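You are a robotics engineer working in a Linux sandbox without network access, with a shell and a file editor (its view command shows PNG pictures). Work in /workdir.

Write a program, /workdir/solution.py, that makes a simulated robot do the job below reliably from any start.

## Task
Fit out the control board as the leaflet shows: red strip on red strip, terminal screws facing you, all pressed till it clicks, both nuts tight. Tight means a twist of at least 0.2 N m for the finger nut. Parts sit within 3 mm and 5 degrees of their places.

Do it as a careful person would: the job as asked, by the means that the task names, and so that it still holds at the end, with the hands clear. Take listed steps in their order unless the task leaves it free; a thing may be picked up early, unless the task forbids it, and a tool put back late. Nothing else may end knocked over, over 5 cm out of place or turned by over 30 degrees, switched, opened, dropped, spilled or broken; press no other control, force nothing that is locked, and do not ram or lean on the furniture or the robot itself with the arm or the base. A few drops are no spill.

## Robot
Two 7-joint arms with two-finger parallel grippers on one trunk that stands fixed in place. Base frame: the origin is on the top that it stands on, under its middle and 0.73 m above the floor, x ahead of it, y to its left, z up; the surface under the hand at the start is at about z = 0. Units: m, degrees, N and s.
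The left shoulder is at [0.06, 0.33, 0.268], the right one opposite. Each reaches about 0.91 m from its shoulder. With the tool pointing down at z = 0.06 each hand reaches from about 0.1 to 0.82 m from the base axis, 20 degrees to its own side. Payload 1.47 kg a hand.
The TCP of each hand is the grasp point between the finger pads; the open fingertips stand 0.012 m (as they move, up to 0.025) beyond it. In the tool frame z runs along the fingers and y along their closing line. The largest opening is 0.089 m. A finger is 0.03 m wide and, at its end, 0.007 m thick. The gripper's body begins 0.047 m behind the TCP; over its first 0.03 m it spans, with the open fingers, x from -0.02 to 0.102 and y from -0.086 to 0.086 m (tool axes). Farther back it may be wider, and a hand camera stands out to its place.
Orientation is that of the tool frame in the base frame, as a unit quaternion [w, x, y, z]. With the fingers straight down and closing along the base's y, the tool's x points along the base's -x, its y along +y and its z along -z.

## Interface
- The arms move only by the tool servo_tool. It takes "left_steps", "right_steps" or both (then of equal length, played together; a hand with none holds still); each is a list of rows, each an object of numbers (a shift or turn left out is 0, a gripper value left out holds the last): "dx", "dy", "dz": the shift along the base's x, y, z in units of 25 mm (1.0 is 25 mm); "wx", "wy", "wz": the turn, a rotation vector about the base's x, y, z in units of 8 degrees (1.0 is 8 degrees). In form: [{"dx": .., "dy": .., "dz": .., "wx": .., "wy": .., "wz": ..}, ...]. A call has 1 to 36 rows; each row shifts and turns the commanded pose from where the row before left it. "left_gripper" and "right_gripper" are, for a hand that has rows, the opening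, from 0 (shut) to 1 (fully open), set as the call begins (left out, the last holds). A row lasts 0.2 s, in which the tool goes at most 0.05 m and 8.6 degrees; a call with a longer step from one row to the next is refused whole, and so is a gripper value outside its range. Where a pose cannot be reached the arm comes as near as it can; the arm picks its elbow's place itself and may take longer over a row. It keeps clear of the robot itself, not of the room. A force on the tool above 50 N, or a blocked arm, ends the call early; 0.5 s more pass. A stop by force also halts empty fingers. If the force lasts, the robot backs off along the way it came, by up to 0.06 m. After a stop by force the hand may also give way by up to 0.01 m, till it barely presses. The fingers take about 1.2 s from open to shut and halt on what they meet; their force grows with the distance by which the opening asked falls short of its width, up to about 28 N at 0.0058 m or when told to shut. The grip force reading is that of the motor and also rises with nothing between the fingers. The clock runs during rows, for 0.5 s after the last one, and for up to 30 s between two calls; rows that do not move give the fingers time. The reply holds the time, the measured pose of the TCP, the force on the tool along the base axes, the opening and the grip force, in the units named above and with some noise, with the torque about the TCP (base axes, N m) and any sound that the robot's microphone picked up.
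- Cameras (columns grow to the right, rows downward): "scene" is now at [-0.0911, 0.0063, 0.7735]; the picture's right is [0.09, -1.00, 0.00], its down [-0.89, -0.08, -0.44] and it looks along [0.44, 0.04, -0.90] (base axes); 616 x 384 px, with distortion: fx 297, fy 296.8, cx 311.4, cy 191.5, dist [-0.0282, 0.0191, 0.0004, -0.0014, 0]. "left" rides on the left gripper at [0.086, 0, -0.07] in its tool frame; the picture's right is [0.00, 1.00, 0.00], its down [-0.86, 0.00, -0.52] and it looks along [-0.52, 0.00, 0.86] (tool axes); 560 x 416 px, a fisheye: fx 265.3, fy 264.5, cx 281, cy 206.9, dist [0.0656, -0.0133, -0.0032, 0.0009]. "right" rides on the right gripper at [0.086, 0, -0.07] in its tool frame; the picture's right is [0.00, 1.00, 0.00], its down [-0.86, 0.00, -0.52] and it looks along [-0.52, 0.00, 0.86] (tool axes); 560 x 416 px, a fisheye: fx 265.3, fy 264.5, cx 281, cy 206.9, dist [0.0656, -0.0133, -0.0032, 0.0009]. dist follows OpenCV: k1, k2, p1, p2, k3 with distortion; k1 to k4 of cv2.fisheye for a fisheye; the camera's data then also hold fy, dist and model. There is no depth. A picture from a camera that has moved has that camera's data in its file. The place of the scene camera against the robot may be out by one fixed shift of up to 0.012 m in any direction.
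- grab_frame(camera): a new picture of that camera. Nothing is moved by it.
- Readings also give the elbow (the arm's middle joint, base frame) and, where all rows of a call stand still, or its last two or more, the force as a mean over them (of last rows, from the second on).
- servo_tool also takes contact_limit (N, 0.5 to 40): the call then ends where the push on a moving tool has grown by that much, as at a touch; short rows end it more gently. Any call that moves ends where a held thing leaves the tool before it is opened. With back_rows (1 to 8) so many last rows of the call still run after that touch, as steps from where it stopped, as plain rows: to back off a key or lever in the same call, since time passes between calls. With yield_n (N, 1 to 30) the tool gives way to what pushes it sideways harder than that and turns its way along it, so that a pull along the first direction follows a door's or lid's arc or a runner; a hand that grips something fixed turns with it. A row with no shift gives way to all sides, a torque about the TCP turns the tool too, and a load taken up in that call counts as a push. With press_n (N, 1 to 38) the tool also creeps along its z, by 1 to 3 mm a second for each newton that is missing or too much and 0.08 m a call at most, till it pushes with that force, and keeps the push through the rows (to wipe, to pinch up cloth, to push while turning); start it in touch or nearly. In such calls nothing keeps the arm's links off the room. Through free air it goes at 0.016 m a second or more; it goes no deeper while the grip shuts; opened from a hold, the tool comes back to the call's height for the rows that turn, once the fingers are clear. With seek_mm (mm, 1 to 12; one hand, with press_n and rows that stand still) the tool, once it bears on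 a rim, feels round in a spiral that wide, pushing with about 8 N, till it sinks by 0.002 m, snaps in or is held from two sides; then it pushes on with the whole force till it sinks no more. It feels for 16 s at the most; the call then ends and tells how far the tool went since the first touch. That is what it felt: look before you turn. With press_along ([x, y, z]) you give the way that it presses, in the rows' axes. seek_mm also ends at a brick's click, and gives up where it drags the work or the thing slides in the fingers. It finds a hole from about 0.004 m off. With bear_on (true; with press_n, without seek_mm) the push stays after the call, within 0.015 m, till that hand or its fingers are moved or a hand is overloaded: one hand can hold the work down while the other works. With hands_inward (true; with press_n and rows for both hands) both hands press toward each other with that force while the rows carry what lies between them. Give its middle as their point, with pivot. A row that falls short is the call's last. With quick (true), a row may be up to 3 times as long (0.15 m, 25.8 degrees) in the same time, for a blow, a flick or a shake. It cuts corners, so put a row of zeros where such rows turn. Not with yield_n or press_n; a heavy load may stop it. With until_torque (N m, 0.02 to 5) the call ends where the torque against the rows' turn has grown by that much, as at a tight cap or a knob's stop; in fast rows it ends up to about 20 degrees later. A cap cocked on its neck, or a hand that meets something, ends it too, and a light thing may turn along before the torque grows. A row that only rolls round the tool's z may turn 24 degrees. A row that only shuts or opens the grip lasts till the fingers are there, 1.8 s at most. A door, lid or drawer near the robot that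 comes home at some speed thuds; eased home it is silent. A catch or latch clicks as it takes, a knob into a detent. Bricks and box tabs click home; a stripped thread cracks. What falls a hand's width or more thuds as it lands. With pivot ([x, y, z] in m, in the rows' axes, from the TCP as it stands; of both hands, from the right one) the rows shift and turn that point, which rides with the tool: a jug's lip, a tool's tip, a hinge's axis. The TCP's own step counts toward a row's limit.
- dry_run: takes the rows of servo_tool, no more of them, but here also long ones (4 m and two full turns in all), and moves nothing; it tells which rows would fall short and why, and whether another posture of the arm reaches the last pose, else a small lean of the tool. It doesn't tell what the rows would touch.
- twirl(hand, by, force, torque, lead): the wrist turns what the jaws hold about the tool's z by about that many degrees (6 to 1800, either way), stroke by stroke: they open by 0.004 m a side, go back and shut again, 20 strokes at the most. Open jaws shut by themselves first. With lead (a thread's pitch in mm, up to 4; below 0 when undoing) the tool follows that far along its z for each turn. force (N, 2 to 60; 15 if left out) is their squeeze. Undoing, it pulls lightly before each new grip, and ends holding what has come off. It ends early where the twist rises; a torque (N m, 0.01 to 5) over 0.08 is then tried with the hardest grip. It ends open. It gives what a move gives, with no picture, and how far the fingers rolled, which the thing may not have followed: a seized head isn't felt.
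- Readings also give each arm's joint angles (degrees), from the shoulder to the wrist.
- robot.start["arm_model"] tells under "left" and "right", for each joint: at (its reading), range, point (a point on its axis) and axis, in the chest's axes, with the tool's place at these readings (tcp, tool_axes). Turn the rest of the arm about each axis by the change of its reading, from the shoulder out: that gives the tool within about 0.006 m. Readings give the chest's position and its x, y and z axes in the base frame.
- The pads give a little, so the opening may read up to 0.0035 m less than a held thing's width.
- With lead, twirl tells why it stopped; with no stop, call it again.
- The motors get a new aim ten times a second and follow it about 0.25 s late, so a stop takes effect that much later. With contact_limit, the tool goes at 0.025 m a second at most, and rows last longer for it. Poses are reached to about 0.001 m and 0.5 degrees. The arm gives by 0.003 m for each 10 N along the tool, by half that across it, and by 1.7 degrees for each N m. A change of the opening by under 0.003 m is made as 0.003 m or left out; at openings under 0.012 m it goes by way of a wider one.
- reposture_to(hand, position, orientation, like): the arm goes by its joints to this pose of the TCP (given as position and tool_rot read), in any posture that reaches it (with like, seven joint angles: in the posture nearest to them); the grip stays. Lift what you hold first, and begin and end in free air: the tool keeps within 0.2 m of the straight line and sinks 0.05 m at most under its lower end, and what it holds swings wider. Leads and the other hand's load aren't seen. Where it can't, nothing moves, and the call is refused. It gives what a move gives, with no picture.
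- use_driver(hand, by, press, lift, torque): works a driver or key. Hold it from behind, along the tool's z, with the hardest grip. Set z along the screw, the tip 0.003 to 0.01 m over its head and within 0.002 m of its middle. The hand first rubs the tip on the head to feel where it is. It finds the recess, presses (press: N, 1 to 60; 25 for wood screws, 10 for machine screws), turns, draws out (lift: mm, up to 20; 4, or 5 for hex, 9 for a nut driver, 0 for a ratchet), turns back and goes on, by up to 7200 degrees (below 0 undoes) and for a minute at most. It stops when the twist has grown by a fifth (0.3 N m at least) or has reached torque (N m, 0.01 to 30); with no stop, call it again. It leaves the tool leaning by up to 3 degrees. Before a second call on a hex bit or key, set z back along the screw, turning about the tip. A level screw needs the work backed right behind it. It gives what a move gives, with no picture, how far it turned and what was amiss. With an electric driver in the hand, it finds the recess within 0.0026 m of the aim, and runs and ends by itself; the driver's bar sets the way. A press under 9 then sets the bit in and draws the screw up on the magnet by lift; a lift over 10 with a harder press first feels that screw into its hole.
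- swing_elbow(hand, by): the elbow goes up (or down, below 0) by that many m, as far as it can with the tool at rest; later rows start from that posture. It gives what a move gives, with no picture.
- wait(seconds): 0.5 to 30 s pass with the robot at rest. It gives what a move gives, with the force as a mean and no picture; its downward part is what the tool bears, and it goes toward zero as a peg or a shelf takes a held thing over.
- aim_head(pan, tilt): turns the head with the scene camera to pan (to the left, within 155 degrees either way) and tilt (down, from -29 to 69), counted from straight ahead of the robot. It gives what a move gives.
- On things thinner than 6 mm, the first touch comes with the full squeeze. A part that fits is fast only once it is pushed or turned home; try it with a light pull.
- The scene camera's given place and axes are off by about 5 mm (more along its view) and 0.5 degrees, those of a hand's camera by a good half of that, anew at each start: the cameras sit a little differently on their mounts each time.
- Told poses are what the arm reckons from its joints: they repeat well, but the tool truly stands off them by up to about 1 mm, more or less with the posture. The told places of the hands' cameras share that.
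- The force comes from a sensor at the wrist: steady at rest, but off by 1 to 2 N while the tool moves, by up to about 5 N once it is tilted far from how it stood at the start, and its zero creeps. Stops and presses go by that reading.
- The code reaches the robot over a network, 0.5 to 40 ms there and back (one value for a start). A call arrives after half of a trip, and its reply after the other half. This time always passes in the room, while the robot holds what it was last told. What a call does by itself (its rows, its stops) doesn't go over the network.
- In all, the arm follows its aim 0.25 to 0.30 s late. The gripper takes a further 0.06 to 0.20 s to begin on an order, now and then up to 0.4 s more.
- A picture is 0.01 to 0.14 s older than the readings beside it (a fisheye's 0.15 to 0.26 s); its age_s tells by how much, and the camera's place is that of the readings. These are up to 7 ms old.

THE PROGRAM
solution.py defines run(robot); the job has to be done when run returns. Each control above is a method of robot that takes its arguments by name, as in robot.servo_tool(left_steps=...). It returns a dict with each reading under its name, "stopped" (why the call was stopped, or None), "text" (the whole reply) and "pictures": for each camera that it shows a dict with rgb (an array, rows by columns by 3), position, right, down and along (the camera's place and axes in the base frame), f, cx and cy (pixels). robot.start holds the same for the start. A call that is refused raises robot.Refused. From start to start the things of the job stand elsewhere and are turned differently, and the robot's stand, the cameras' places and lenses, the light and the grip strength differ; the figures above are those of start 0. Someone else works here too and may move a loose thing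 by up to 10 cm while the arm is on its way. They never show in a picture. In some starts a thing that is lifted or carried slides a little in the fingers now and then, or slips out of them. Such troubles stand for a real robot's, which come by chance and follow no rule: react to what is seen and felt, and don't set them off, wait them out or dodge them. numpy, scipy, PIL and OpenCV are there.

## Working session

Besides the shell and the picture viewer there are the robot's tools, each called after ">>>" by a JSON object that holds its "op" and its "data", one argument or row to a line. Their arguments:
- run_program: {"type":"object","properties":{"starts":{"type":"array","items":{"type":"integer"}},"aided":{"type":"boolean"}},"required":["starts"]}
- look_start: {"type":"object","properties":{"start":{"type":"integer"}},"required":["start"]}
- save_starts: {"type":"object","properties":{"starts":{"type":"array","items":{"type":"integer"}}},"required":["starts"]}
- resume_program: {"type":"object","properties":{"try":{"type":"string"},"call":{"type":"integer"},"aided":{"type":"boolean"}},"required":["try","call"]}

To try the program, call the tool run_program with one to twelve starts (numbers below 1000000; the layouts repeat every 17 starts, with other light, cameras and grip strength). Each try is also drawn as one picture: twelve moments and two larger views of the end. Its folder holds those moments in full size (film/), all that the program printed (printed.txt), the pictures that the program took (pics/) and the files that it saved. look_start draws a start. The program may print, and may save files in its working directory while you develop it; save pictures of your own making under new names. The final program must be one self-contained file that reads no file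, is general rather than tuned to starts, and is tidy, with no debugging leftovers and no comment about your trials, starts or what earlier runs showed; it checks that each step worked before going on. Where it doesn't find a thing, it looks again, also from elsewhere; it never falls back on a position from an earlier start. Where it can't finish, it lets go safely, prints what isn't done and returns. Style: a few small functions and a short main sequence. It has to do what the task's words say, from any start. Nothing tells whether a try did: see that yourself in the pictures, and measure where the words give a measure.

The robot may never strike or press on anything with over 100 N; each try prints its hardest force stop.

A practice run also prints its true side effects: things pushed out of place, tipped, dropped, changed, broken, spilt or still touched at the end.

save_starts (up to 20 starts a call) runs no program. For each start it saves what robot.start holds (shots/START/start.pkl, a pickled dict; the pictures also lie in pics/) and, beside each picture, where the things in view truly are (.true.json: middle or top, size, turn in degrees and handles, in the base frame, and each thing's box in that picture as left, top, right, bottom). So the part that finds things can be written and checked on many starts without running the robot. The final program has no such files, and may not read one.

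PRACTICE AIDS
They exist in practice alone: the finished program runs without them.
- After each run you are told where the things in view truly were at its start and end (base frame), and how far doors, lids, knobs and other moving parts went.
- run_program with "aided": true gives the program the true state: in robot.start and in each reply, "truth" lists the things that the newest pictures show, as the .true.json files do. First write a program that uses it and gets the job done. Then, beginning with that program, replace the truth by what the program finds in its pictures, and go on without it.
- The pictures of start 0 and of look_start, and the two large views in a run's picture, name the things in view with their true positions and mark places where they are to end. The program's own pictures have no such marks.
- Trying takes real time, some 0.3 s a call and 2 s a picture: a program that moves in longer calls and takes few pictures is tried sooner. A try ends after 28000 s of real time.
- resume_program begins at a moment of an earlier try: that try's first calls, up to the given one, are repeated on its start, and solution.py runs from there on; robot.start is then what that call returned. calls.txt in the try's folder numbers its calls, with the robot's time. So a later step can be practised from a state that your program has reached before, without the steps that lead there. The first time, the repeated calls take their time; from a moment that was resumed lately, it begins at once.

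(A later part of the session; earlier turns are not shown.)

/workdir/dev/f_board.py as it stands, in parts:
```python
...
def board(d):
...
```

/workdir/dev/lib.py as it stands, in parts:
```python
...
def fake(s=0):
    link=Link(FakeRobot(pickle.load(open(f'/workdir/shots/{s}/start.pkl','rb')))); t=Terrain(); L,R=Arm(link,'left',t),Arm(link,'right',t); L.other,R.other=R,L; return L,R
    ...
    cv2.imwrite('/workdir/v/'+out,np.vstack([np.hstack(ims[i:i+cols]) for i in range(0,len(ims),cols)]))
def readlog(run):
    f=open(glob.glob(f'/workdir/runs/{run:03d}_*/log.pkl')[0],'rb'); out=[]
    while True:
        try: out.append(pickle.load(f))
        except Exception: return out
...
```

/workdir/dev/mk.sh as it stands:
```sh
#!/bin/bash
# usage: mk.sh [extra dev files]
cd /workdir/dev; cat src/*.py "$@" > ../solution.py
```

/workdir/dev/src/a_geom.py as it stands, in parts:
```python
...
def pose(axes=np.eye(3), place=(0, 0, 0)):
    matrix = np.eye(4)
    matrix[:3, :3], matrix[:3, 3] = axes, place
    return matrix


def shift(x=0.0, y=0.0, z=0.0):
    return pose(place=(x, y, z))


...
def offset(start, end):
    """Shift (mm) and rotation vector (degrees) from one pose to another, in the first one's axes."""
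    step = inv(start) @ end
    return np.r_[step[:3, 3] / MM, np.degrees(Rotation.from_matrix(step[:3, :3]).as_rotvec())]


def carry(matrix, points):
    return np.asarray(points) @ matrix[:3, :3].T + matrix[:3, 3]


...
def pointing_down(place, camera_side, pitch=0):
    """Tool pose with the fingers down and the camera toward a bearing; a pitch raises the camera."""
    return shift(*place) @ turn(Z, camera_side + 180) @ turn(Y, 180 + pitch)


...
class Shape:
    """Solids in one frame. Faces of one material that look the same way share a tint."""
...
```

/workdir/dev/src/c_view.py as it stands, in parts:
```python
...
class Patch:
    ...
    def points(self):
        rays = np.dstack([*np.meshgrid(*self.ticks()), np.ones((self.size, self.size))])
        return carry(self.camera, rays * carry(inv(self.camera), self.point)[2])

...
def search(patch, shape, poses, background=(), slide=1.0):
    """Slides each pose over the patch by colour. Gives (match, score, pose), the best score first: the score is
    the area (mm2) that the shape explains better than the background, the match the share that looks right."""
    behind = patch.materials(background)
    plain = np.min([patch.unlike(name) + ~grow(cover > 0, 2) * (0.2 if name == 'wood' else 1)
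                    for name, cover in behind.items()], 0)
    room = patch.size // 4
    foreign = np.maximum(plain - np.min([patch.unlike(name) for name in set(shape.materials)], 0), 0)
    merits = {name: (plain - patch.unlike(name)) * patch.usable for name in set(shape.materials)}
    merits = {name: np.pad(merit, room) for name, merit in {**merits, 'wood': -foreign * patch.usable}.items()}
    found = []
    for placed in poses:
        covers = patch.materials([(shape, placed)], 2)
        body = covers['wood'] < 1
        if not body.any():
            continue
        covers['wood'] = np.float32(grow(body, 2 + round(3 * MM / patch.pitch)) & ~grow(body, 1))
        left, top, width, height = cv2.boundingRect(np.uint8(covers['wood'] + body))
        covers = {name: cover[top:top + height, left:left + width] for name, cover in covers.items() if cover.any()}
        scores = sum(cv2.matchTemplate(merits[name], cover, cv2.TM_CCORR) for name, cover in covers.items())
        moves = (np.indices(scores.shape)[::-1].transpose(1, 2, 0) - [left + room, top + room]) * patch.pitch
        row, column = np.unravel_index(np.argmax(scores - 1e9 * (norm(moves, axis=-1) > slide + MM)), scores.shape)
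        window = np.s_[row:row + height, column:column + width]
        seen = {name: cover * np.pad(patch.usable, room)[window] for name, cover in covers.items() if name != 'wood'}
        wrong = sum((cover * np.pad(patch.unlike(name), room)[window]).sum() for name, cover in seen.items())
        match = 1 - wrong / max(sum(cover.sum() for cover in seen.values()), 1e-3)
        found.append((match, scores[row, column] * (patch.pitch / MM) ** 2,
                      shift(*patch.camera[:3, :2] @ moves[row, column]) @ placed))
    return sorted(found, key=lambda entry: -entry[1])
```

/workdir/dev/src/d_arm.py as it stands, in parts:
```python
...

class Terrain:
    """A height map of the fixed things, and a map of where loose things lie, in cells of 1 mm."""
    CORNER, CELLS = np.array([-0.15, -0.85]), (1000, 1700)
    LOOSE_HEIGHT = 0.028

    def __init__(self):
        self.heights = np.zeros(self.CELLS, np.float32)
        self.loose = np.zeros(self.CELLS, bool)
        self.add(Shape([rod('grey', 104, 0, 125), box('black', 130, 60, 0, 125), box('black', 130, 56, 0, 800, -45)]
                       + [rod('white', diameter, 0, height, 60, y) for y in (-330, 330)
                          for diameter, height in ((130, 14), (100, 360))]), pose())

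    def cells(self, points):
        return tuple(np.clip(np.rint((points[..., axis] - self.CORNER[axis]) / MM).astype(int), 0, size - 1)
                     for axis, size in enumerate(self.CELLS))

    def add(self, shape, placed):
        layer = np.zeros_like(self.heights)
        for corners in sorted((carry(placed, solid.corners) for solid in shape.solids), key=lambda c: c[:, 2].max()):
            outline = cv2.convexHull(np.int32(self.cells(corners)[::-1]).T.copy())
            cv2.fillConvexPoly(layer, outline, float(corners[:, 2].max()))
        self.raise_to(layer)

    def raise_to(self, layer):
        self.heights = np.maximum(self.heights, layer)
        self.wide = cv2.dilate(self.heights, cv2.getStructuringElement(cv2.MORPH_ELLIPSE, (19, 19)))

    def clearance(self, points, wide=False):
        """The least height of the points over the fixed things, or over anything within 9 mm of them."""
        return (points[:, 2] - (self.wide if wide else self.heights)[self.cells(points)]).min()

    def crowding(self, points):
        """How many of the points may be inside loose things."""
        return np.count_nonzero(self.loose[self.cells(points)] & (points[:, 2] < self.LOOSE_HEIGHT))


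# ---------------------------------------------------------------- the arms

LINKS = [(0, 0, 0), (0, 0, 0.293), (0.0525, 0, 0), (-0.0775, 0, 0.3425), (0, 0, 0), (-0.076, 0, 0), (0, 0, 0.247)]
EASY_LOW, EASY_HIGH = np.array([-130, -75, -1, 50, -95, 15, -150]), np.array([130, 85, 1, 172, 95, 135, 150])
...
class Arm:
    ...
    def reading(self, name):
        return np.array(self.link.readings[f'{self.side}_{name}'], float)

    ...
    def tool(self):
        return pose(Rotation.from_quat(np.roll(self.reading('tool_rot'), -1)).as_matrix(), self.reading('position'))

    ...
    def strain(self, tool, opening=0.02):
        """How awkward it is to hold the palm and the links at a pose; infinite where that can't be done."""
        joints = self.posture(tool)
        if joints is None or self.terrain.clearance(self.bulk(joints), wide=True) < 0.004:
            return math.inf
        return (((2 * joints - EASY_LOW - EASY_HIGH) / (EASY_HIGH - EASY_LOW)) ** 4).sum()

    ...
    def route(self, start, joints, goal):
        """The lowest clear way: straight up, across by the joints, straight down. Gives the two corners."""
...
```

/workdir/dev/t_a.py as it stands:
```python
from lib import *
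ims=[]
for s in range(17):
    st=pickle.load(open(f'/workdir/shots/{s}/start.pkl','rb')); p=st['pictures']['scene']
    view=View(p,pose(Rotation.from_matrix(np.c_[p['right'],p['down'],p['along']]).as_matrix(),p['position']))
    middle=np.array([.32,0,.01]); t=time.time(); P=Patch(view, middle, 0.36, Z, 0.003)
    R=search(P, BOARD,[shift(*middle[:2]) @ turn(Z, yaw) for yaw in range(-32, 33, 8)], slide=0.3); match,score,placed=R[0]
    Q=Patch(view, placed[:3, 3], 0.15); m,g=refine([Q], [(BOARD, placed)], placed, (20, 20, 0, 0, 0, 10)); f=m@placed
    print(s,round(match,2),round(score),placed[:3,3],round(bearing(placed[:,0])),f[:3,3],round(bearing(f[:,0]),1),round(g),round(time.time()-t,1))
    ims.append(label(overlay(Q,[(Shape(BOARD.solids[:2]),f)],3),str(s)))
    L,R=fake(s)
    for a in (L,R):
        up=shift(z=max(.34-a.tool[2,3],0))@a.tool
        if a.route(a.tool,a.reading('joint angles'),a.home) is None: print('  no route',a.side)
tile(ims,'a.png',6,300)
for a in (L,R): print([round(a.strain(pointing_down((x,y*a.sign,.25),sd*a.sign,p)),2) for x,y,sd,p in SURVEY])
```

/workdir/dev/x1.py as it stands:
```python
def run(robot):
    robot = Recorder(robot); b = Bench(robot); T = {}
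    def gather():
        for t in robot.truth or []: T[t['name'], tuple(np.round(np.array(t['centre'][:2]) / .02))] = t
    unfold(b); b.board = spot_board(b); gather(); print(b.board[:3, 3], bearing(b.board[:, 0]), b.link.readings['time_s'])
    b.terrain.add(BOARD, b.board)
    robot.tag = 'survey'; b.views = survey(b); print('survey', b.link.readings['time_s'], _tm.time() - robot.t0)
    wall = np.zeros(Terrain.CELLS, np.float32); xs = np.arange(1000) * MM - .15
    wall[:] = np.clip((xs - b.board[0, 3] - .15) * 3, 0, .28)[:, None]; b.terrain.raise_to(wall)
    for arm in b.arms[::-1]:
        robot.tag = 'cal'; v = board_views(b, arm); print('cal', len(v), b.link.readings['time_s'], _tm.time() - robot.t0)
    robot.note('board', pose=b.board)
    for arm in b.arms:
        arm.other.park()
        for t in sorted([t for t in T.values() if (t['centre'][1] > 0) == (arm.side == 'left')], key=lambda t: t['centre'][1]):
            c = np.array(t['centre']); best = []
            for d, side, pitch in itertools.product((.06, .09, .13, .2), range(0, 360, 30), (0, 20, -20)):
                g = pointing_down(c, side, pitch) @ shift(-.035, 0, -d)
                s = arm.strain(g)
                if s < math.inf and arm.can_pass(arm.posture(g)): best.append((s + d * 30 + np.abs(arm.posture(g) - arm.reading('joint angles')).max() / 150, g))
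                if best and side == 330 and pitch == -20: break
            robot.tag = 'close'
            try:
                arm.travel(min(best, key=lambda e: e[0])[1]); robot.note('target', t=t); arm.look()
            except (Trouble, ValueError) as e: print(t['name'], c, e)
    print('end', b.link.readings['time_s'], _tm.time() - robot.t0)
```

View /workdir/v/a.png

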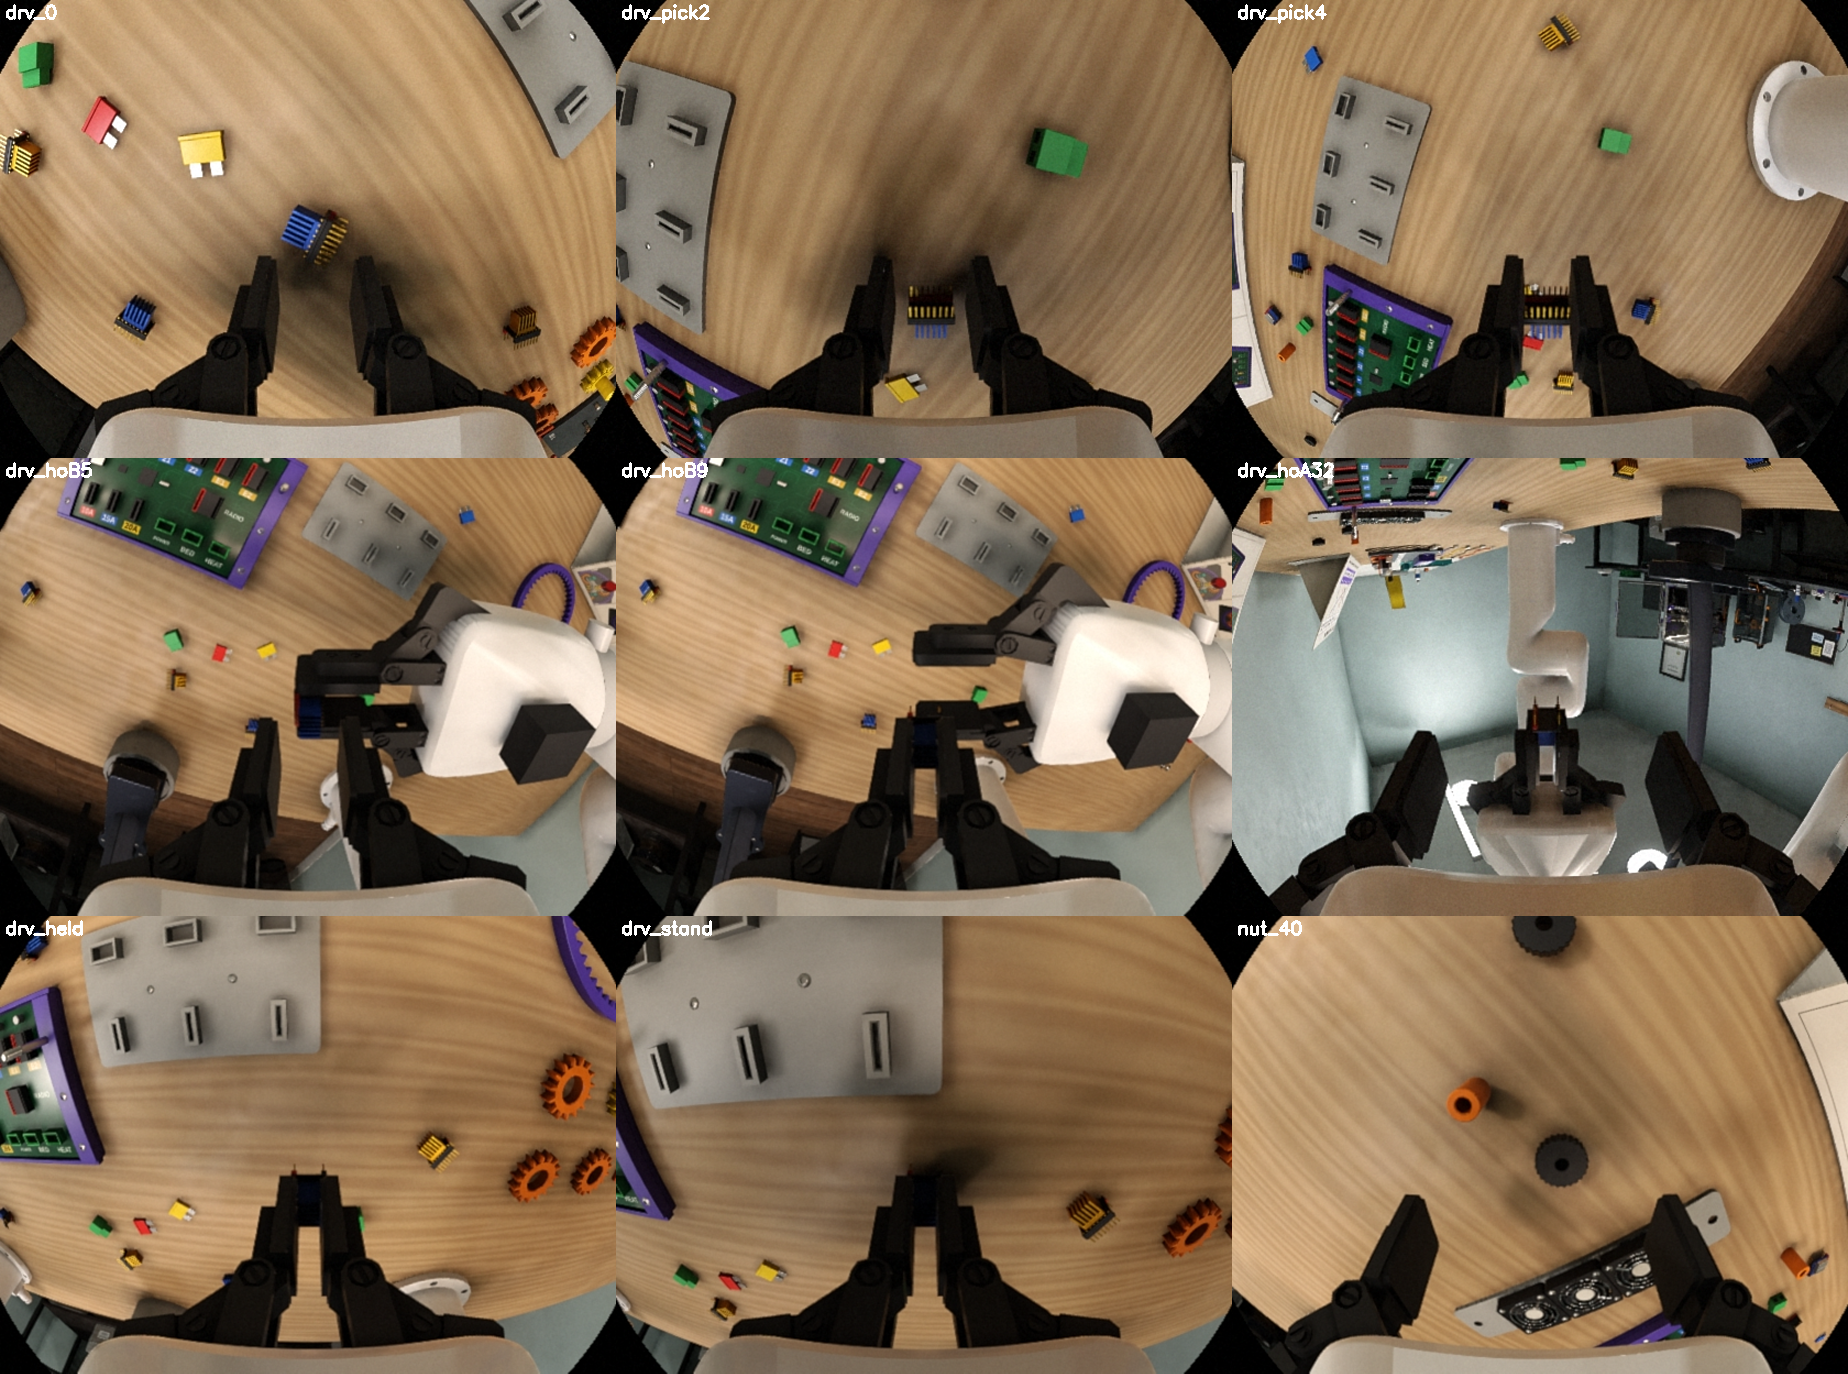

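```bash
cd /workdir/dev; export OMP_NUM_THREADS=1 OPENBLAS_NUM_THREADS=1
sed -i "s/    merits = {name: np.pad(merit, room) for name, merit in {\*\*merits, 'wood': -foreign \* patch.usable}.items()}/    merits['wood'] = -foreign * patch.usable\n    merits = {name: np.pad(np.float32(merit), room) for name, merit in merits.items()}/" src/c_view.py; python t_a.py
```

```text
0 0.59 12866 [0.344 0.063 0.   ] 0 [0.344 0.061 0.   ] 0.2 5205 0.7
1 0.57 11504 [0.35  0.021 0.   ] 0 [0.348 0.022 0.   ] 0.6 4182 0.4
2 0.57 11768 [0.363 0.014 0.   ] 0 [0.362 0.014 0.   ] -0.0 4250 0.4
3 0.57 11444 [ 0.239 -0.042  0.   ] 0 [ 0.24 -0.04  0.  ] 0.4 3683 0.4
4 0.55 10943 [0.344 0.131 0.   ] 0 [0.343 0.129 0.   ] 0.9 3609 0.4
5 0.58 11855 [ 0.295 -0.04   0.   ] 0 [ 0.295 -0.04   0.   ] -0.1 4635 0.4
6 0.6 12621 [0.349 0.016 0.   ] 0 [0.349 0.015 0.   ] 0.3 5337 0.5
7 0.6 13053 [ 0.359 -0.084  0.   ] 0 [ 0.359 -0.083  0.   ] -0.3 5272 0.5
8 0.59 12435 [0.362 0.026 0.   ] 0 [0.362 0.027 0.   ] -0.0 3681 0.4
9 0.59 12729 [0.336 0.033 0.   ] 0 [0.336 0.032 0.   ] 0.4 5378 0.5
10 0.59 12407 [0.295 0.021 0.   ] 0 [0.294 0.02  0.   ] 0.6 4855 0.4
11 0.61 13720 [0.345 0.013 0.   ] 0 [0.344 0.013 0.   ] 0.9 5688 0.5
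12 0.56 11158 [ 0.31  -0.124  0.   ] 0 [ 0.311 -0.123  0.   ] 0.5 3711 0.4
13 0.57 12259 [ 0.343 -0.183  0.   ] 0 [ 0.343 -0.183  0.   ] 0.7 4176 0.5
14 0.6 12993 [0.343 0.018 0.   ] 0 [0.345 0.017 0.   ] -0.1 4826 0.4
15 0.57 12202 [0.35  0.024 0.   ] 0 [0.352 0.022 0.   ] 0.2 4366 0.4
16 0.61 13296 [0.334 0.025 0.   ] 0 [0.333 0.025 0.   ] 0.1 5031 0.5
[np.float64(0.62), np.float64(0.83), np.float64(0.41), np.float64(0.54), np.float64(0.42)]
[np.float64(0.62), np.float64(0.83), np.float64(0.41), np.float64(0.54), np.float64(0.42)]
```

```bash
cd /workdir/dev; export OMP_NUM_THREADS=1 OPENBLAS_NUM_THREADS=1
python - <<'E'
p='src/d_arm.py'; s=open(p).read()
old=s[s.index("class Terrain:"):s.index("    def clearance(self")]
new='''class Terrain:
    """Height maps of the known and of the strange things, and a map of where loose things lie, in cells of 1 mm."""
    CORNER, CELLS = np.array([-0.15, -0.85]), (1000, 1700)
    LOOSE_HEIGHT, TALLEST, SLOPE = 0.028, 0.29, 3.2

    def __init__(self):
        self.known, self.strange = np.zeros((2, *self.CELLS), np.float32)
        self.loose = np.zeros(self.CELLS, bool)
        self.set_strange(np.indices(self.CELLS)[0] * MM + self.CORNER[0] > 0.39)
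        self.add(Shape([rod('grey', 104, 0, 125), box('black', 130, 60, 0, 125), box('black', 130, 56, 0, 800, -45)]
                       + [rod('white', diameter, 0, height, 60, y) for y in (-330, 330)
                          for diameter, height in ((130, 14), (100, 360))]), pose())

    def cells(self, points):
        return tuple(np.clip(np.rint((points[..., axis] - self.CORNER[axis]) / MM).astype(int), 0, size - 1)
                     for axis, size in enumerate(self.CELLS))

    def layer(self, shape, placed):
        heights = np.zeros(self.CELLS, np.float32)
        for corners in sorted((carry(placed, solid.corners) for solid in shape.solids), key=lambda c: c[:, 2].max()):
            outline = cv2.convexHull(np.int32(self.cells(corners)[::-1]).T.copy())
            cv2.fillConvexPoly(heights, outline, float(corners[:, 2].max()))
        return heights

    def add(self, shape, placed):
        self.known = np.maximum(self.known, self.layer(shape, placed))
        self.update()

    def set_strange(self, covered):
        """Takes what covers these cells to rise from its edge as steeply as a standing leaflet."""
        inward = cv2.distanceTransform(np.uint8(covered), cv2.DIST_L2, 5) * MM
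        self.strange = np.minimum(inward * self.SLOPE + covered * 0.015, self.TALLEST).astype(np.float32)
        self.update()

    def update(self):
        self.heights = np.maximum(self.known, self.strange)
        self.wide = cv2.dilate(self.heights, cv2.getStructuringElement(cv2.MORPH_ELLIPSE, (19, 19)))

'''
s=s.replace(old,new); open(p,'w').write(s)
p='x1.py'; s=open(p).read()
a=s.index("    wall = "); b=s.index("    for arm in b.arms[::-1]")
s=s[:a]+"    b.terrain.set_strange(np.indices(Terrain.CELLS)[0] * MM - .15 > b.board[0, 3] + .17)\n"+s[b:]
open(p,'w').write(s)
E
python - <<'E'
from lib import *
for s in range(17):
    L,R=fake(s)
    for a in (L,R):
        up=shift(z=max(.34-a.tool[2,3],0))@a.tool
        w=a.route(a.tool,a.reading('joint angles'),a.home)
        print(s,a.side,a.tool[:3,3],None if w is None else (round(w[0][2,3],3),round(w[1][2,3],3)),end=' | ')
    print()
for a in (L,R): print([round(a.strain(pointing_down((x,y*a.sign,.25),sd*a.sign,p)),2) for x,y,sd,p in SURVEY])
E
./mk.sh hook.py x1.py
```

```text
0 left [0.453 0.455 0.338] (np.float64(0.338), np.float64(0.33)) | 0 right [ 0.502 -0.035  0.342] (np.float64(0.342), np.float64(0.33)) | 
1 left [0.375 0.114 0.322] (np.float64(0.322), np.float64(0.33)) | 1 right [ 0.405 -0.225  0.297] (np.float64(0.297), np.float64(0.33)) | 
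2 left [0.359 0.292 0.365] (np.float64(0.365), np.float64(0.33)) | 2 right [ 0.53  -0.035  0.274] (np.float64(0.324), np.float64(0.33)) | 
3 left [ 0.462 -0.031  0.269] (np.float64(0.319), np.float64(0.33)) | 3 right [ 0.398 -0.394  0.343] (np.float64(0.343), np.float64(0.33)) | 
4 left [0.449 0.374 0.293] None | 4 right [ 0.384 -0.075  0.339] (np.float64(0.339), np.float64(0.33)) | 
5 left [0.422 0.191 0.315] (np.float64(0.315), np.float64(0.33)) | 5 right [ 0.427 -0.179  0.257] None | 
6 left [0.44  0.14  0.283] None | 6 right [ 0.414 -0.207  0.287] None | 
7 left [0.529 0.036 0.287] (np.float64(0.317), np.float64(0.33)) | 7 right [ 0.367 -0.282  0.308] (np.float64(0.308), np.float64(0.33)) | 
8 left [0.376 0.111 0.336] (np.float64(0.336), np.float64(0.33)) | 8 right [ 0.409 -0.216  0.286] (np.float64(0.286), np.float64(0.33)) | 
9 left [0.407 0.221 0.315] (np.float64(0.315), np.float64(0.33)) | 9 right [ 0.429 -0.174  0.274] None | 
10 left [0.45  0.29  0.325] (np.float64(0.325), np.float64(0.33)) | 10 right [ 0.367 -0.137  0.349] (np.float64(0.35), np.float64(0.33)) | 
11 left [0.358 0.158 0.365] (np.float64(0.365), np.float64(0.33)) | 11 right [ 0.369 -0.131  0.362] (np.float64(0.362), np.float64(0.33)) | 
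12 left [0.384 0.078 0.287] (np.float64(0.317), np.float64(0.33)) | 12 right [ 0.299 -0.651  0.257] (np.float64(0.257), np.float64(0.33)) | 
13 left [ 0.462 -0.029  0.295] (np.float64(0.325), np.float64(0.33)) | 13 right [ 0.356 -0.296  0.319] (np.float64(0.318), np.float64(0.33)) | 
14 left [0.391 0.028 0.335] (np.float64(0.334), np.float64(0.33)) | 14 right [ 0.434 -0.388  0.259] (np.float64(0.259), np.float64(0.33)) | 
15 left [0.381 0.092 0.289] (np.float64(0.319), np.float64(0.33)) | 15 right [ 0.418 -0.199  0.287] None | 
16 left [0.426 0.247 0.292] None | 16 right [ 0.388 -0.057  0.298] (np.float64(0.313), np.float64(0.33)) | 
[np.float64(0.62), np.float64(0.83), np.float64(0.41), np.float64(0.54), np.float64(0.42)]
[np.float64(0.62), np.float64(0.83), np.float64(0.41), np.float64(0.54), np.float64(0.42)]
```

>>> {"op": "run_program", "data": {
  "starts": [3,5,12],
  "aided": true
}}

```text
start 3: the program ran to its end; ended at 155 s after 122 calls; force stops 0; side effects: none; picture: runs/008_start3/film.png
truly, at the start (base frame, m): bridge pillar middle [0.136, -0.049, 0.013], turned -105.0 degrees; bridge pillar middle [0.353, 0.098, 0.013], turned -163.0 degrees; fan bridge middle [0.249, 0.172, 0.007], turned 1.0 degrees; blue motor driver middle [0.121, 0.064, 0.007], turned -66.0 degrees; blue motor driver middle [0.097, -0.021, 0.007], turned 10.0 degrees; blue motor driver middle [0.207, 0.117, 0.007], turned 81.0 degrees; blue motor driver middle [0.322, 0.052, 0.008], turned 151.0 degrees; gold motor driver middle [0.302, -0.337, 0.007], turned 174.0 degrees; gold motor driver middle [0.269, -0.395, 0.007], turned -23.0 degrees; radio module middle [0.09, 0.164, 0.007], turned 75.0 degrees; ten amp fuse middle [0.169, -0.18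, 0.002], turned -8.0 degrees; fifteen amp fuse middle [0.37, -0.19, 0.002], turned 34.0 degrees; twenty amp fuse middle [0.133, -0.248, 0.002], turned -22.0 degrees; terminal block middle [0.173, -0.221, 0.006], turned -21.0 degrees; terminal block middle [0.366, -0.088, 0.006], turned 21.0 degrees; terminal block middle [0.083, -0.135, 0.006], turned 152.0 degrees
truly, at the end (base frame, m): bridge pillar middle [0.136, -0.049, 0.013], turned -105.0 degrees; bridge pillar middle [0.353, 0.098, 0.013], turned -163.0 degrees; fan bridge middle [0.249, 0.172, 0.007], turned 1.0 degrees; blue motor driver middle [0.121, 0.064, 0.007], turned -66.0 degrees; blue motor driver middle [0.097, -0.021, 0.007], turned 10.0 degrees; blue motor driver middle [0.207, 0.117, 0.007], turned 81.0 degrees; blue motor driver middle [0.322, 0.052, 0.008], turned 151.0 degrees; gold motor driver middle [0.302, -0.337, 0.007], turned 174.0 degrees; gold motor driver middle [0.269, -0.395, 0.007], turned -23.0 degrees; radio module middle [0.09, 0.164, 0.007], turned 75.0 degrees; ten amp fuse middle [0.169, -0.18, 0.002], turned -8.0 degrees; twenty amp fuse middle [0.133, -0.248, 0.002], turned -22.0 degrees; terminal block middle [0.173, -0.221, 0.006], turned -21.0 degrees; terminal block middle [0.083, -0.135, 0.006], turned 152.0 degrees; finger nut middle [0.414, 0.221, 0.007], turned -60.0 degrees; finger nut middle [0.226, 0.289, 0.007], turned 171.0 degrees
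board 0.5715796 11708.463 [ 0.2383 -0.0407  0.    ] 0.0
[ 0.2388 -0.0397  0.    ] 0.11360776367377323 10.5
survey 52.3 72.46107721328735
cal 5 73.0 100.47131609916687
cal 5 98.8 133.785542011261
end 154.7 205.37786269187927

start 5: the program ran to its end; ended at 147 s after 117 calls; force stops 0; side effects: none; picture: runs/008_start5/film.png
truly, at the start (base frame, m): bridge pillar middle [0.327, 0.127, 0.013], turned -144.0 degrees; bridge pillar middle [0.441, 0.328, 0.013], turned 21.0 degrees; fan bridge middle [0.257, 0.341, 0.007], turned 36.0 degrees; blue motor driver middle [0.234, -0.264, 0.007], turned -38.0 degrees; blue motor driver middle [0.254, -0.148, 0.007], turned -17.0 degrees; blue motor driver middle [0.15, 0.055, 0.007], turned -171.0 degrees; blue motor driver middle [0.135, 0.099, 0.007], turned -143.0 degrees; gold motor driver middle [0.269, -0.359, 0.007], turned 146.0 degrees; gold motor driver middle [0.41, -0.056, 0.007], turned -119.0 degrees; radio module middle [0.106, -0.067, 0.007], turned 109.0 degrees; ten amp fuse middle [0.215, -0.379, 0.002], turned 152.0 degrees; fifteen amp fuse middle [0.17, -0.106, 0.002], turned -33.0 degrees; twenty amp fuse middle [0.196, 0.134, 0.002], turned 161.0 degrees; terminal block middle [0.234, -0.212, 0.006], turned 167.0 degrees; terminal block middle [0.373, -0.033, 0.006], turned 179.0 degrees; terminal block middle [0.482, -0.311, 0.006], turned -36.0 degrees
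truly, at the end (base frame, m): bridge pillar middle [0.327, 0.127, 0.013], turned -144.0 degrees; bridge pillar middle [0.441, 0.328, 0.013], turned 21.0 degrees; fan bridge middle [0.257, 0.341, 0.007], turned 36.0 degrees; blue motor driver middle [0.234, -0.264, 0.007], turned -38.0 degrees; blue motor driver middle [0.254, -0.148, 0.007], turned -17.0 degrees; blue motor driver middle [0.15, 0.055, 0.007], turned -171.0 degrees; blue motor driver middle [0.135, 0.099, 0.007], turned -143.0 degrees; gold motor driver middle [0.269, -0.359, 0.007], turned 146.0 degrees; gold motor driver middle [0.41, -0.056, 0.007], turned -119.0 degrees; radio module middle [0.106, -0.067, 0.007], turned 109.0 degrees; ten amp fuse middle [0.215, -0.379, 0.002], turned 152.0 degrees; fifteen amp fuse middle [0.17, -0.106, 0.002], turned -33.0 degrees; twenty amp fuse middle [0.196, 0.134, 0.002], turned 161.0 degrees; terminal block middle [0.234, -0.212, 0.006], turned 167.0 degrees; terminal block middle [0.373, -0.033, 0.006], turned 179.0 degrees; terminal block middle [0.482, -0.311, 0.006], turned -36.0 degrees
board 0.56741667 11462.606 [ 0.2944 -0.0416  0.    ] 0.0
[ 0.2924 -0.0406  0.    ] 0.1950616145097685 10.3
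survey 51.2 71.20532774925232
cal 5 71.3 98.68167448043823
cal 5 94.2 128.77822089195251
end 146.8 195.56932997703552

start 12: the program ran to its end; ended at 145 s after 116 calls; force stops 0; side effects: none; picture: runs/008_start12/film.png
truly, at the start (base frame, m): bridge pillar middle [0.308, 0.176, 0.013], turned -45.0 degrees; bridge pillar middle [0.11, 0.151, 0.013], turned -116.0 degrees; fan bridge middle [0.301, 0.069, 0.007], turned 159.0 degrees; blue motor driver middle [0.056, -0.428, 0.007], turned -43.0 degrees; blue motor driver middle [0.408, -0.094, 0.007], turned -93.0 degrees; blue motor driver middle [0.093, -0.205, 0.007], turned 44.0 degrees; blue motor driver middle [0.451, -0.386, 0.007], turned 89.0 degrees; gold motor driver middle [0.12, -0.403, 0.007], turned 147.0 degrees; gold motor driver middle [0.233, -0.377, 0.007], turned 50.0 degrees; radio module middle [0.164, -0.04, 0.007], turned 97.0 degrees; ten amp fuse middle [0.196, -0.188, 0.002], turned 164.0 degrees; fifteen amp fuse middle [0.375, -0.488, 0.002], turned -34.0 degrees; twenty amp fuse middle [0.118, -0.052, 0.002], turned 55.0 degrees; terminal block middle [0.163, -0.167, 0.006], turned -13.0 degrees; terminal block middle [0.416, -0.273, 0.006], turned 68.0 degrees; terminal block middle [0.171, -0.33, 0.006], turned -162.0 degrees
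truly, at the end (base frame, m): bridge pillar middle [0.308, 0.176, 0.013], turned -45.0 degrees; bridge pillar middle [0.11, 0.151, 0.013], turned -116.0 degrees; fan bridge middle [0.301, 0.069, 0.007], turned 159.0 degrees; blue motor driver middle [0.093, -0.205, 0.007], turned 44.0 degrees; gold motor driver middle [0.12, -0.403, 0.007], turned 147.0 degrees; gold motor driver middle [0.233, -0.377, 0.007], turned 50.0 degrees; radio module middle [0.164, -0.04, 0.007], turned 97.0 degrees; ten amp fuse middle [0.196, -0.188, 0.002], turned 164.0 degrees; fifteen amp fuse middle [0.375, -0.488, 0.002], turned -34.0 degrees; twenty amp fuse middle [0.118, -0.052, 0.002], turned 55.0 degrees; terminal block middle [0.163, -0.167, 0.006], turned -13.0 degrees; terminal block middle [0.171, -0.33, 0.006], turned -162.0 degrees; finger nut middle [0.463, 0.153, 0.007], turned 77.0 degrees; finger nut middle [0.082, 0.049, 0.007], turned -162.0 degrees; motor lead plug middle [0.137, 0.477, 0.005], turned -90.0 degrees; control board leaflet middle [0.554, -0.101, 0.133], turned -87.0 degrees
board 0.5638744 11511.473 [ 0.309  -0.1236  0.    ] 0.0
[ 0.3084 -0.1216  0.    ] 0.655397287397393 10.1
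survey 51.4 71.68858981132507
cal 5 71.9 99.57916188240051
cal 5 94.3 129.6807725429535
end 145.2 198.13020658493042
```

```bash
cd /workdir/runs; ls -la --time-style=full-iso 008*/log.pkl 008*/film.png; cd ../dev; export OMP_NUM_THREADS=1 OPENBLAS_NUM_THREADS=1
sed -i 's/def readlog(run):/def readlog(run,start="*"):/; s/{run:03d}_\*\/log.pkl/{run:03d}_start{start}\/log.pkl/' lib.py
python - <<'E'
from lib import *
log=[e for e in readlog(8,3) if e['name']!='note']
for a,b in zip(log[:60],log[1:60]):
    ra,rb=a['reply'],b['reply']; s=b['args'].get('hand') or [k[:-6] for k in b['args'] if k.endswith('steps')]
    if isinstance(s,list): s=s[0] if s else None
    dq=np.abs(np.array(rb[s+'_joint angles'])-ra[s+'_joint angles']).max() if s else 0
    ex=''
    if b['name']=='reposture_to': ex=f"{np.array(rb[s+'_position'])-b['args']['position']} {np.abs(np.array(rb[s+'_joint angles'])-b['args']['like']).max():.1f}"
    print(b['name'],s,round(dq),'sim',round(rb['time_s']-ra['time_s'],2),'real',round(b['real']-a['real'],2),'cpu',round(b['cpu']-a['cpu'],2),ex)
E
```

```text
-rw-r--r-- 1 agent agent  1596518 1970-01-01 00:00:00.000000000 +0000 008_start12/film.png
-rw-r--r-- 1 agent agent 14576902 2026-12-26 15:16:26.118484804 +0000 008_start12/log.pkl
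-rw-r--r-- 1 agent agent  1556176 1970-01-01 00:00:00.000000000 +0000 008_start3/film.png
-rw-r--r-- 1 agent agent 14162040 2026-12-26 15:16:30.054484948 +0000 008_start3/log.pkl
-rw-r--r-- 1 agent agent  1598765 1970-01-01 00:00:00.000000000 +0000 008_start5/film.png
-rw-r--r-- 1 agent agent 14850493 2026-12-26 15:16:19.798484573 +0000 008_start5/log.pkl
servo_tool left 12 sim 1.3 real 1.43 cpu 0.1 
servo_tool right 0 sim 0.8 real 0.74 cpu 0.0 
reposture_to right 151 sim 3.7 real 3.12 cpu 0.04 [-0.  0.  0.] 0.4
reposture_to left 137 sim 3.6 real 4.57 cpu 0.04 [0. 0. 0.] 0.2
aim_head None 0 sim 1.1 real 0.82 cpu 0.0 Traceback (most recent call last):
  File "<stdin>", line 9, in <module>
KeyError: 'time_s'
```

```bash
cd /workdir/dev; export OMP_NUM_THREADS=1 OPENBLAS_NUM_THREADS=1
python - <<'E'
from lib import *
log=[e for e in readlog(8,3) if e['name']!='note']
print([ (e['name'],list(e['reply'].keys())) for e in log[5:8]])
last=log[0]
for a,b in zip(log[:60],log[1:60]):
    if 'time_s' not in b['reply']: print(b['name'],round(b['real']-a['real'],2),b['reply'].get('text','')[:200]); continue
    ra,rb=last['reply'],b['reply']; s=b['args'].get('hand') or [k[:-6] for k in b['args'] if k.endswith('steps')]; last=b
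    if isinstance(s,list): s=s[0] if s else None
    dq=np.abs(np.array(rb[s+'_joint angles'])-ra[s+'_joint angles']).max() if s else 0
    ex=''
    if b['name']=='reposture_to': ex=f"{np.array(rb[s+'_position'])-b['args']['position']} {np.abs(np.array(rb[s+'_joint angles'])-b['args']['like']).max():.1f}"
    print(b['name'],s,round(dq),'sim',round(rb['time_s']-ra['time_s'],2),'real',round(b['real']-a['real'],2),'cpu',round(b['cpu']-a['cpu'],2),ex)
E
```

```text
[('aim_head', ['stopped', 'text', 'time_s', 'left_position', 'left_tool_rot', 'left_ft_force', 'left_wrist_torque', 'left_opening', 'left_grip_force', 'left_joint angles', 'left_elbow', 'right_position', 'right_tool_rot', 'right_ft_force', 'right_wrist_torque', 'right_opening', 'right_grip_force', 'right_joint angles', 'right_elbow', 'chest position', 'chest axes', 'head pan, tilt', 'truth', 'pictures']), ('grab_frame', ['stopped', 'text', 'taken', 'truth', 'pictures']), ('reposture_to', ['stopped', 'text', 'time_s', 'left_position', 'left_tool_rot', 'left_ft_force', 'left_wrist_torque', 'left_opening', 'left_grip_force', 'left_joint angles', 'left_elbow', 'right_position', 'right_tool_rot', 'right_ft_force', 'right_wrist_torque', 'right_opening', 'right_grip_force', 'right_joint angles', 'right_elbow', 'chest position', 'chest axes', 'head pan, tilt', 'truth', 'pictures'])]
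servo_tool left 12 sim 1.3 real 1.43 cpu 0.1 
servo_tool right 0 sim 0.8 real 0.74 cpu 0.0 
reposture_to right 151 sim 3.7 real 3.12 cpu 0.04 [-0.  0.  0.] 0.4
reposture_to left 137 sim 3.6 real 4.57 cpu 0.04 [0. 0. 0.] 0.2
aim_head None 0 sim 1.1 real 0.82 cpu 0.0 
grab_frame 1.69 taken
reposture_to left 102 sim 3.5 real 3.83 cpu 0.67 [-0. -0. -0.] 2.1
servo_tool left 1 sim 1.2 real 0.9 cpu 0.0 
grab_frame 2.63 taken
reposture_to left 77 sim 2.3 real 2.08 cpu 0.03 [ 0.  0. -0.] 0.8
servo_tool left 0 sim 1.2 real 1.79 cpu 0.0 
grab_frame 1.82 taken
reposture_to left 64 sim 2.1 real 1.79 cpu 0.03 [-0.  0. -0.] 0.1
servo_tool left 0 sim 1.1 real 0.9 cpu 0.0 
grab_frame 1.69 taken
reposture_to left 154 sim 3.9 real 3.44 cpu 0.05 [ 0.  0. -0.] 0.8
servo_tool left 0 sim 1.1 real 1.61 cpu 0.0 
grab_frame 1.85 taken
reposture_to left 64 sim 2.3 real 1.93 cpu 0.03 [-0. -0.  0.] 0.5
servo_tool left 0 sim 1.2 real 0.78 cpu 0.0 
grab_frame 1.61 taken
reposture_to left 108 sim 2.9 real 2.52 cpu 0.04 [-0.  0. -0.] 0.9
reposture_to right 102 sim 2.8 real 3.59 cpu 0.03 [-0.  0.  0.] 2.0
servo_tool right 1 sim 1.2 real 0.84 cpu 0.0 
grab_frame 1.78 taken
reposture_to right 77 sim 2.3 real 2.5 cpu 0.03 [-0.001 -0.    -0.   ] 0.7
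servo_tool right 0 sim 1.2 real 1.62 cpu 0.0 
grab_frame 1.37 taken
reposture_to right 64 sim 2.0 real 2.12 cpu 0.03 [-0.     0.001  0.   ] 0.2
servo_tool right 0 sim 1.2 real 0.98 cpu 0.0 
grab_frame 1.72 taken
reposture_to right 154 sim 3.9 real 3.62 cpu 0.05 [-0. -0. -0.] 0.7
servo_tool right 0 sim 1.1 real 1.83 cpu 0.0 
grab_frame 1.89 taken
reposture_to right 64 sim 2.1 real 2.02 cpu 0.03 [ 0.     0.001 -0.   ] 0.5
servo_tool right 0 sim 1.2 real 0.93 cpu 0.0 
grab_frame 2.09 taken
reposture_to right 233 sim 5.5 real 4.59 cpu 0.13 [-0. -0. -0.] 3.6
servo_tool right 1 sim 1.4 real 1.79 cpu 0.0 
grab_frame 1.59 taken
reposture_to right 58 sim 2.0 real 1.84 cpu 0.03 [-0. -0. -0.] 0.8
servo_tool right 0 sim 1.3 real 0.97 cpu 0.0 
grab_frame 1.73 taken
reposture_to right 67 sim 2.2 real 2.1 cpu 0.04 [-0.  0.  0.] 1.4
servo_tool right 0 sim 1.4 real 1.93 cpu 0.0 
grab_frame 1.71 taken
reposture_to right 68 sim 2.1 real 1.91 cpu 0.04 [-0.001  0.001 -0.   ] 2.7
servo_tool right 1 sim 1.4 real 1.02 cpu 0.0 
grab_frame 1.63 taken
reposture_to right 60 sim 2.0 real 1.65 cpu 0.03 [-0.  0.  0.] 1.6
servo_tool right 1 sim 1.4 real 1.93 cpu 0.0 
grab_frame 1.62 taken
servo_tool right 22 sim 1.5 real 1.23 cpu 0.09 
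reposture_to right 127 sim 3.2 real 2.82 cpu 0.0 [-0.     0.     0.001] 1.0
servo_tool left 5 sim 1.1 real 1.55 cpu 0.14 
reposture_to left 125 sim 3.3 real 3.02 cpu 0.01 [-0.001 -0.     0.001] 1.9
servo_tool left 42 sim 2.9 real 2.08 cpu 0.0 
grab_frame 2.14 taken
reposture_to left 60 sim 2.0 real 1.63 cpu 0.03 [ 0.  0. -0.] 4.5
```

```bash
cd /workdir/dev; export OMP_NUM_THREADS=1 OPENBLAS_NUM_THREADS=1
python - <<'E'
from lib import *
for s in (0,1,2,3,4,5,17,29):
    L,R=fake(s)
    for a in (L,R):
        p=a.link.readings['pictures'][a.side]; cam=pose(Rotation.from_matrix(np.c_[p['right'],p['down'],p['along']]).as_matrix(),p['position'])
        print(s,offset(a.tool@CAMERA_MOUNT,cam),p['f'],p['cx'],end=' | ')
    print(a.link.readings['chest position'])
log=[e for e in readlog(8,3) if e['name']!='note']
for a,b in zip(log[:40],log[1:40]):
    if b['name']=='grab_frame' and b['args']['camera']!='scene':
        sd=b['args']['camera']; p=b['reply']['pictures'][sd]; cam=pose(Rotation.from_matrix(np.c_[p['right'],p['down'],p['along']]).as_matrix(),p['position'])
        tool=pose(Rotation.from_quat(np.roll(a['reply'][sd+'_tool_rot'],-1)).as_matrix(),a['reply'][sd+'_position'])
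        print(offset(tool,cam@inv(CAMERA_MOUNT)),a['reply'][sd+'_tool_rot'],a['reply'][sd+'_position'])
E
```

```text
0 [ 0.871  1.239 -0.887 -0.017  0.014  0.02 ] 265.3 281.0 | 0 [ 0.2   -0.068 -0.275  0.003  0.022 -0.065] 265.3 281.0 | [-0.0001, -0.0002, 0.2681]
1 [ 0.8    0.386 -1.137  0.051  0.057 -0.04 ] 265.3 281.0 | 1 [ 0.4   -0.014 -0.093  0.041  0.022  0.018] 265.3 281.0 | [0.0001, -0.0, 0.2678]
2 [ 1.102  0.643 -1.25   0.078  0.01   0.06 ] 265.3 281.0 | 2 [ 0.34  -0.532 -0.087  0.037  0.021 -0.076] 265.3 281.0 | [0.0001, -0.0, 0.2681]
3 [-0.3    1.586 -0.993  0.018  0.065  0.034] 265.3 281.0 | 3 [-0.4   -0.223 -0.018 -0.027  0.04   0.011] 265.3 281.0 | [-0.0, 0.0002, 0.268]
4 [ 0.1   -0.231 -1.277  0.028 -0.078  0.078] 265.3 281.0 | 4 [ 0.2   -0.551 -0.131 -0.024 -0.04   0.088] 265.3 281.0 | [0.0, -0.0, 0.2681]
5 [-0.226 -0.355 -1.734 -0.06  -0.114  0.052] 265.3 281.0 | 5 [-0.2   -0.531 -0.087 -0.063 -0.072 -0.029] 265.3 281.0 | [-0.0001, -0.0002, 0.2681]
17 [ 1.173  0.258 -1.278  0.1   -0.038  0.011] 265.3 281.0 | 17 [-0.063  0.066  0.007  0.1   -0.087 -0.074] 265.3 281.0 | [0.0, -0.0001, 0.2679]
29 [-0.5   -0.201 -1.407  0.019  0.051 -0.032] 265.3 281.0 | 29 [ 0.172 -0.191 -0.148 -0.041 -0.025  0.033] 265.3 281.0 | [-0.0001, -0.0, 0.2681]
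[ 1.898 -0.089 -0.605 -0.003 -0.016 -0.001] [0.018, 0.967, -0.085, 0.238] [0.3, 0.1, 0.2505]
[ 1.445  0.11  -1.011  0.094  0.077  0.05 ] [0.0, 0.988, 0.0, 0.157] [0.3302, 0.4001, 0.2497]
[ 0.039 -0.965 -1.524  0.033 -0.032  0.047] [-0.11, -0.533, 0.836, -0.07] [0.2197, 0.0901, 0.2499]
[ 0.295  0.881 -1.382 -0.054 -0.027 -0.029] [-0.108, 0.569, 0.812, 0.074] [0.2401, 0.5193, 0.2507]
[ 0.759  1.066 -1.092 -0.05   0.027 -0.055] [-0.054, 0.79, 0.606, 0.07] [0.33, 0.2201, 0.2503]
[0.488 0.21  0.341 0.023 0.067 0.05 ] [-0.024, 0.967, 0.084, 0.239] [0.3002, -0.0999, 0.25]
[ 0.628  0.029  0.333  0.102  0.03  -0.026] [0.001, 0.988, -0.001, 0.156] [0.3306, -0.3991, 0.25]
[-0.016  0.285  0.149 -0.036  0.09  -0.017] [-0.109, 0.533, 0.836, 0.07] [0.2201, -0.0899, 0.25]
[ 0.103 -0.255 -0.118 -0.045  0.002  0.036] [-0.108, -0.569, 0.811, -0.077] [0.2399, -0.52, 0.2499]
[ 0.268 -0.244  0.018  0.05   0.1   -0.049] [0.052, 0.79, -0.607, 0.068] [0.3297, -0.2208, 0.2499]
```

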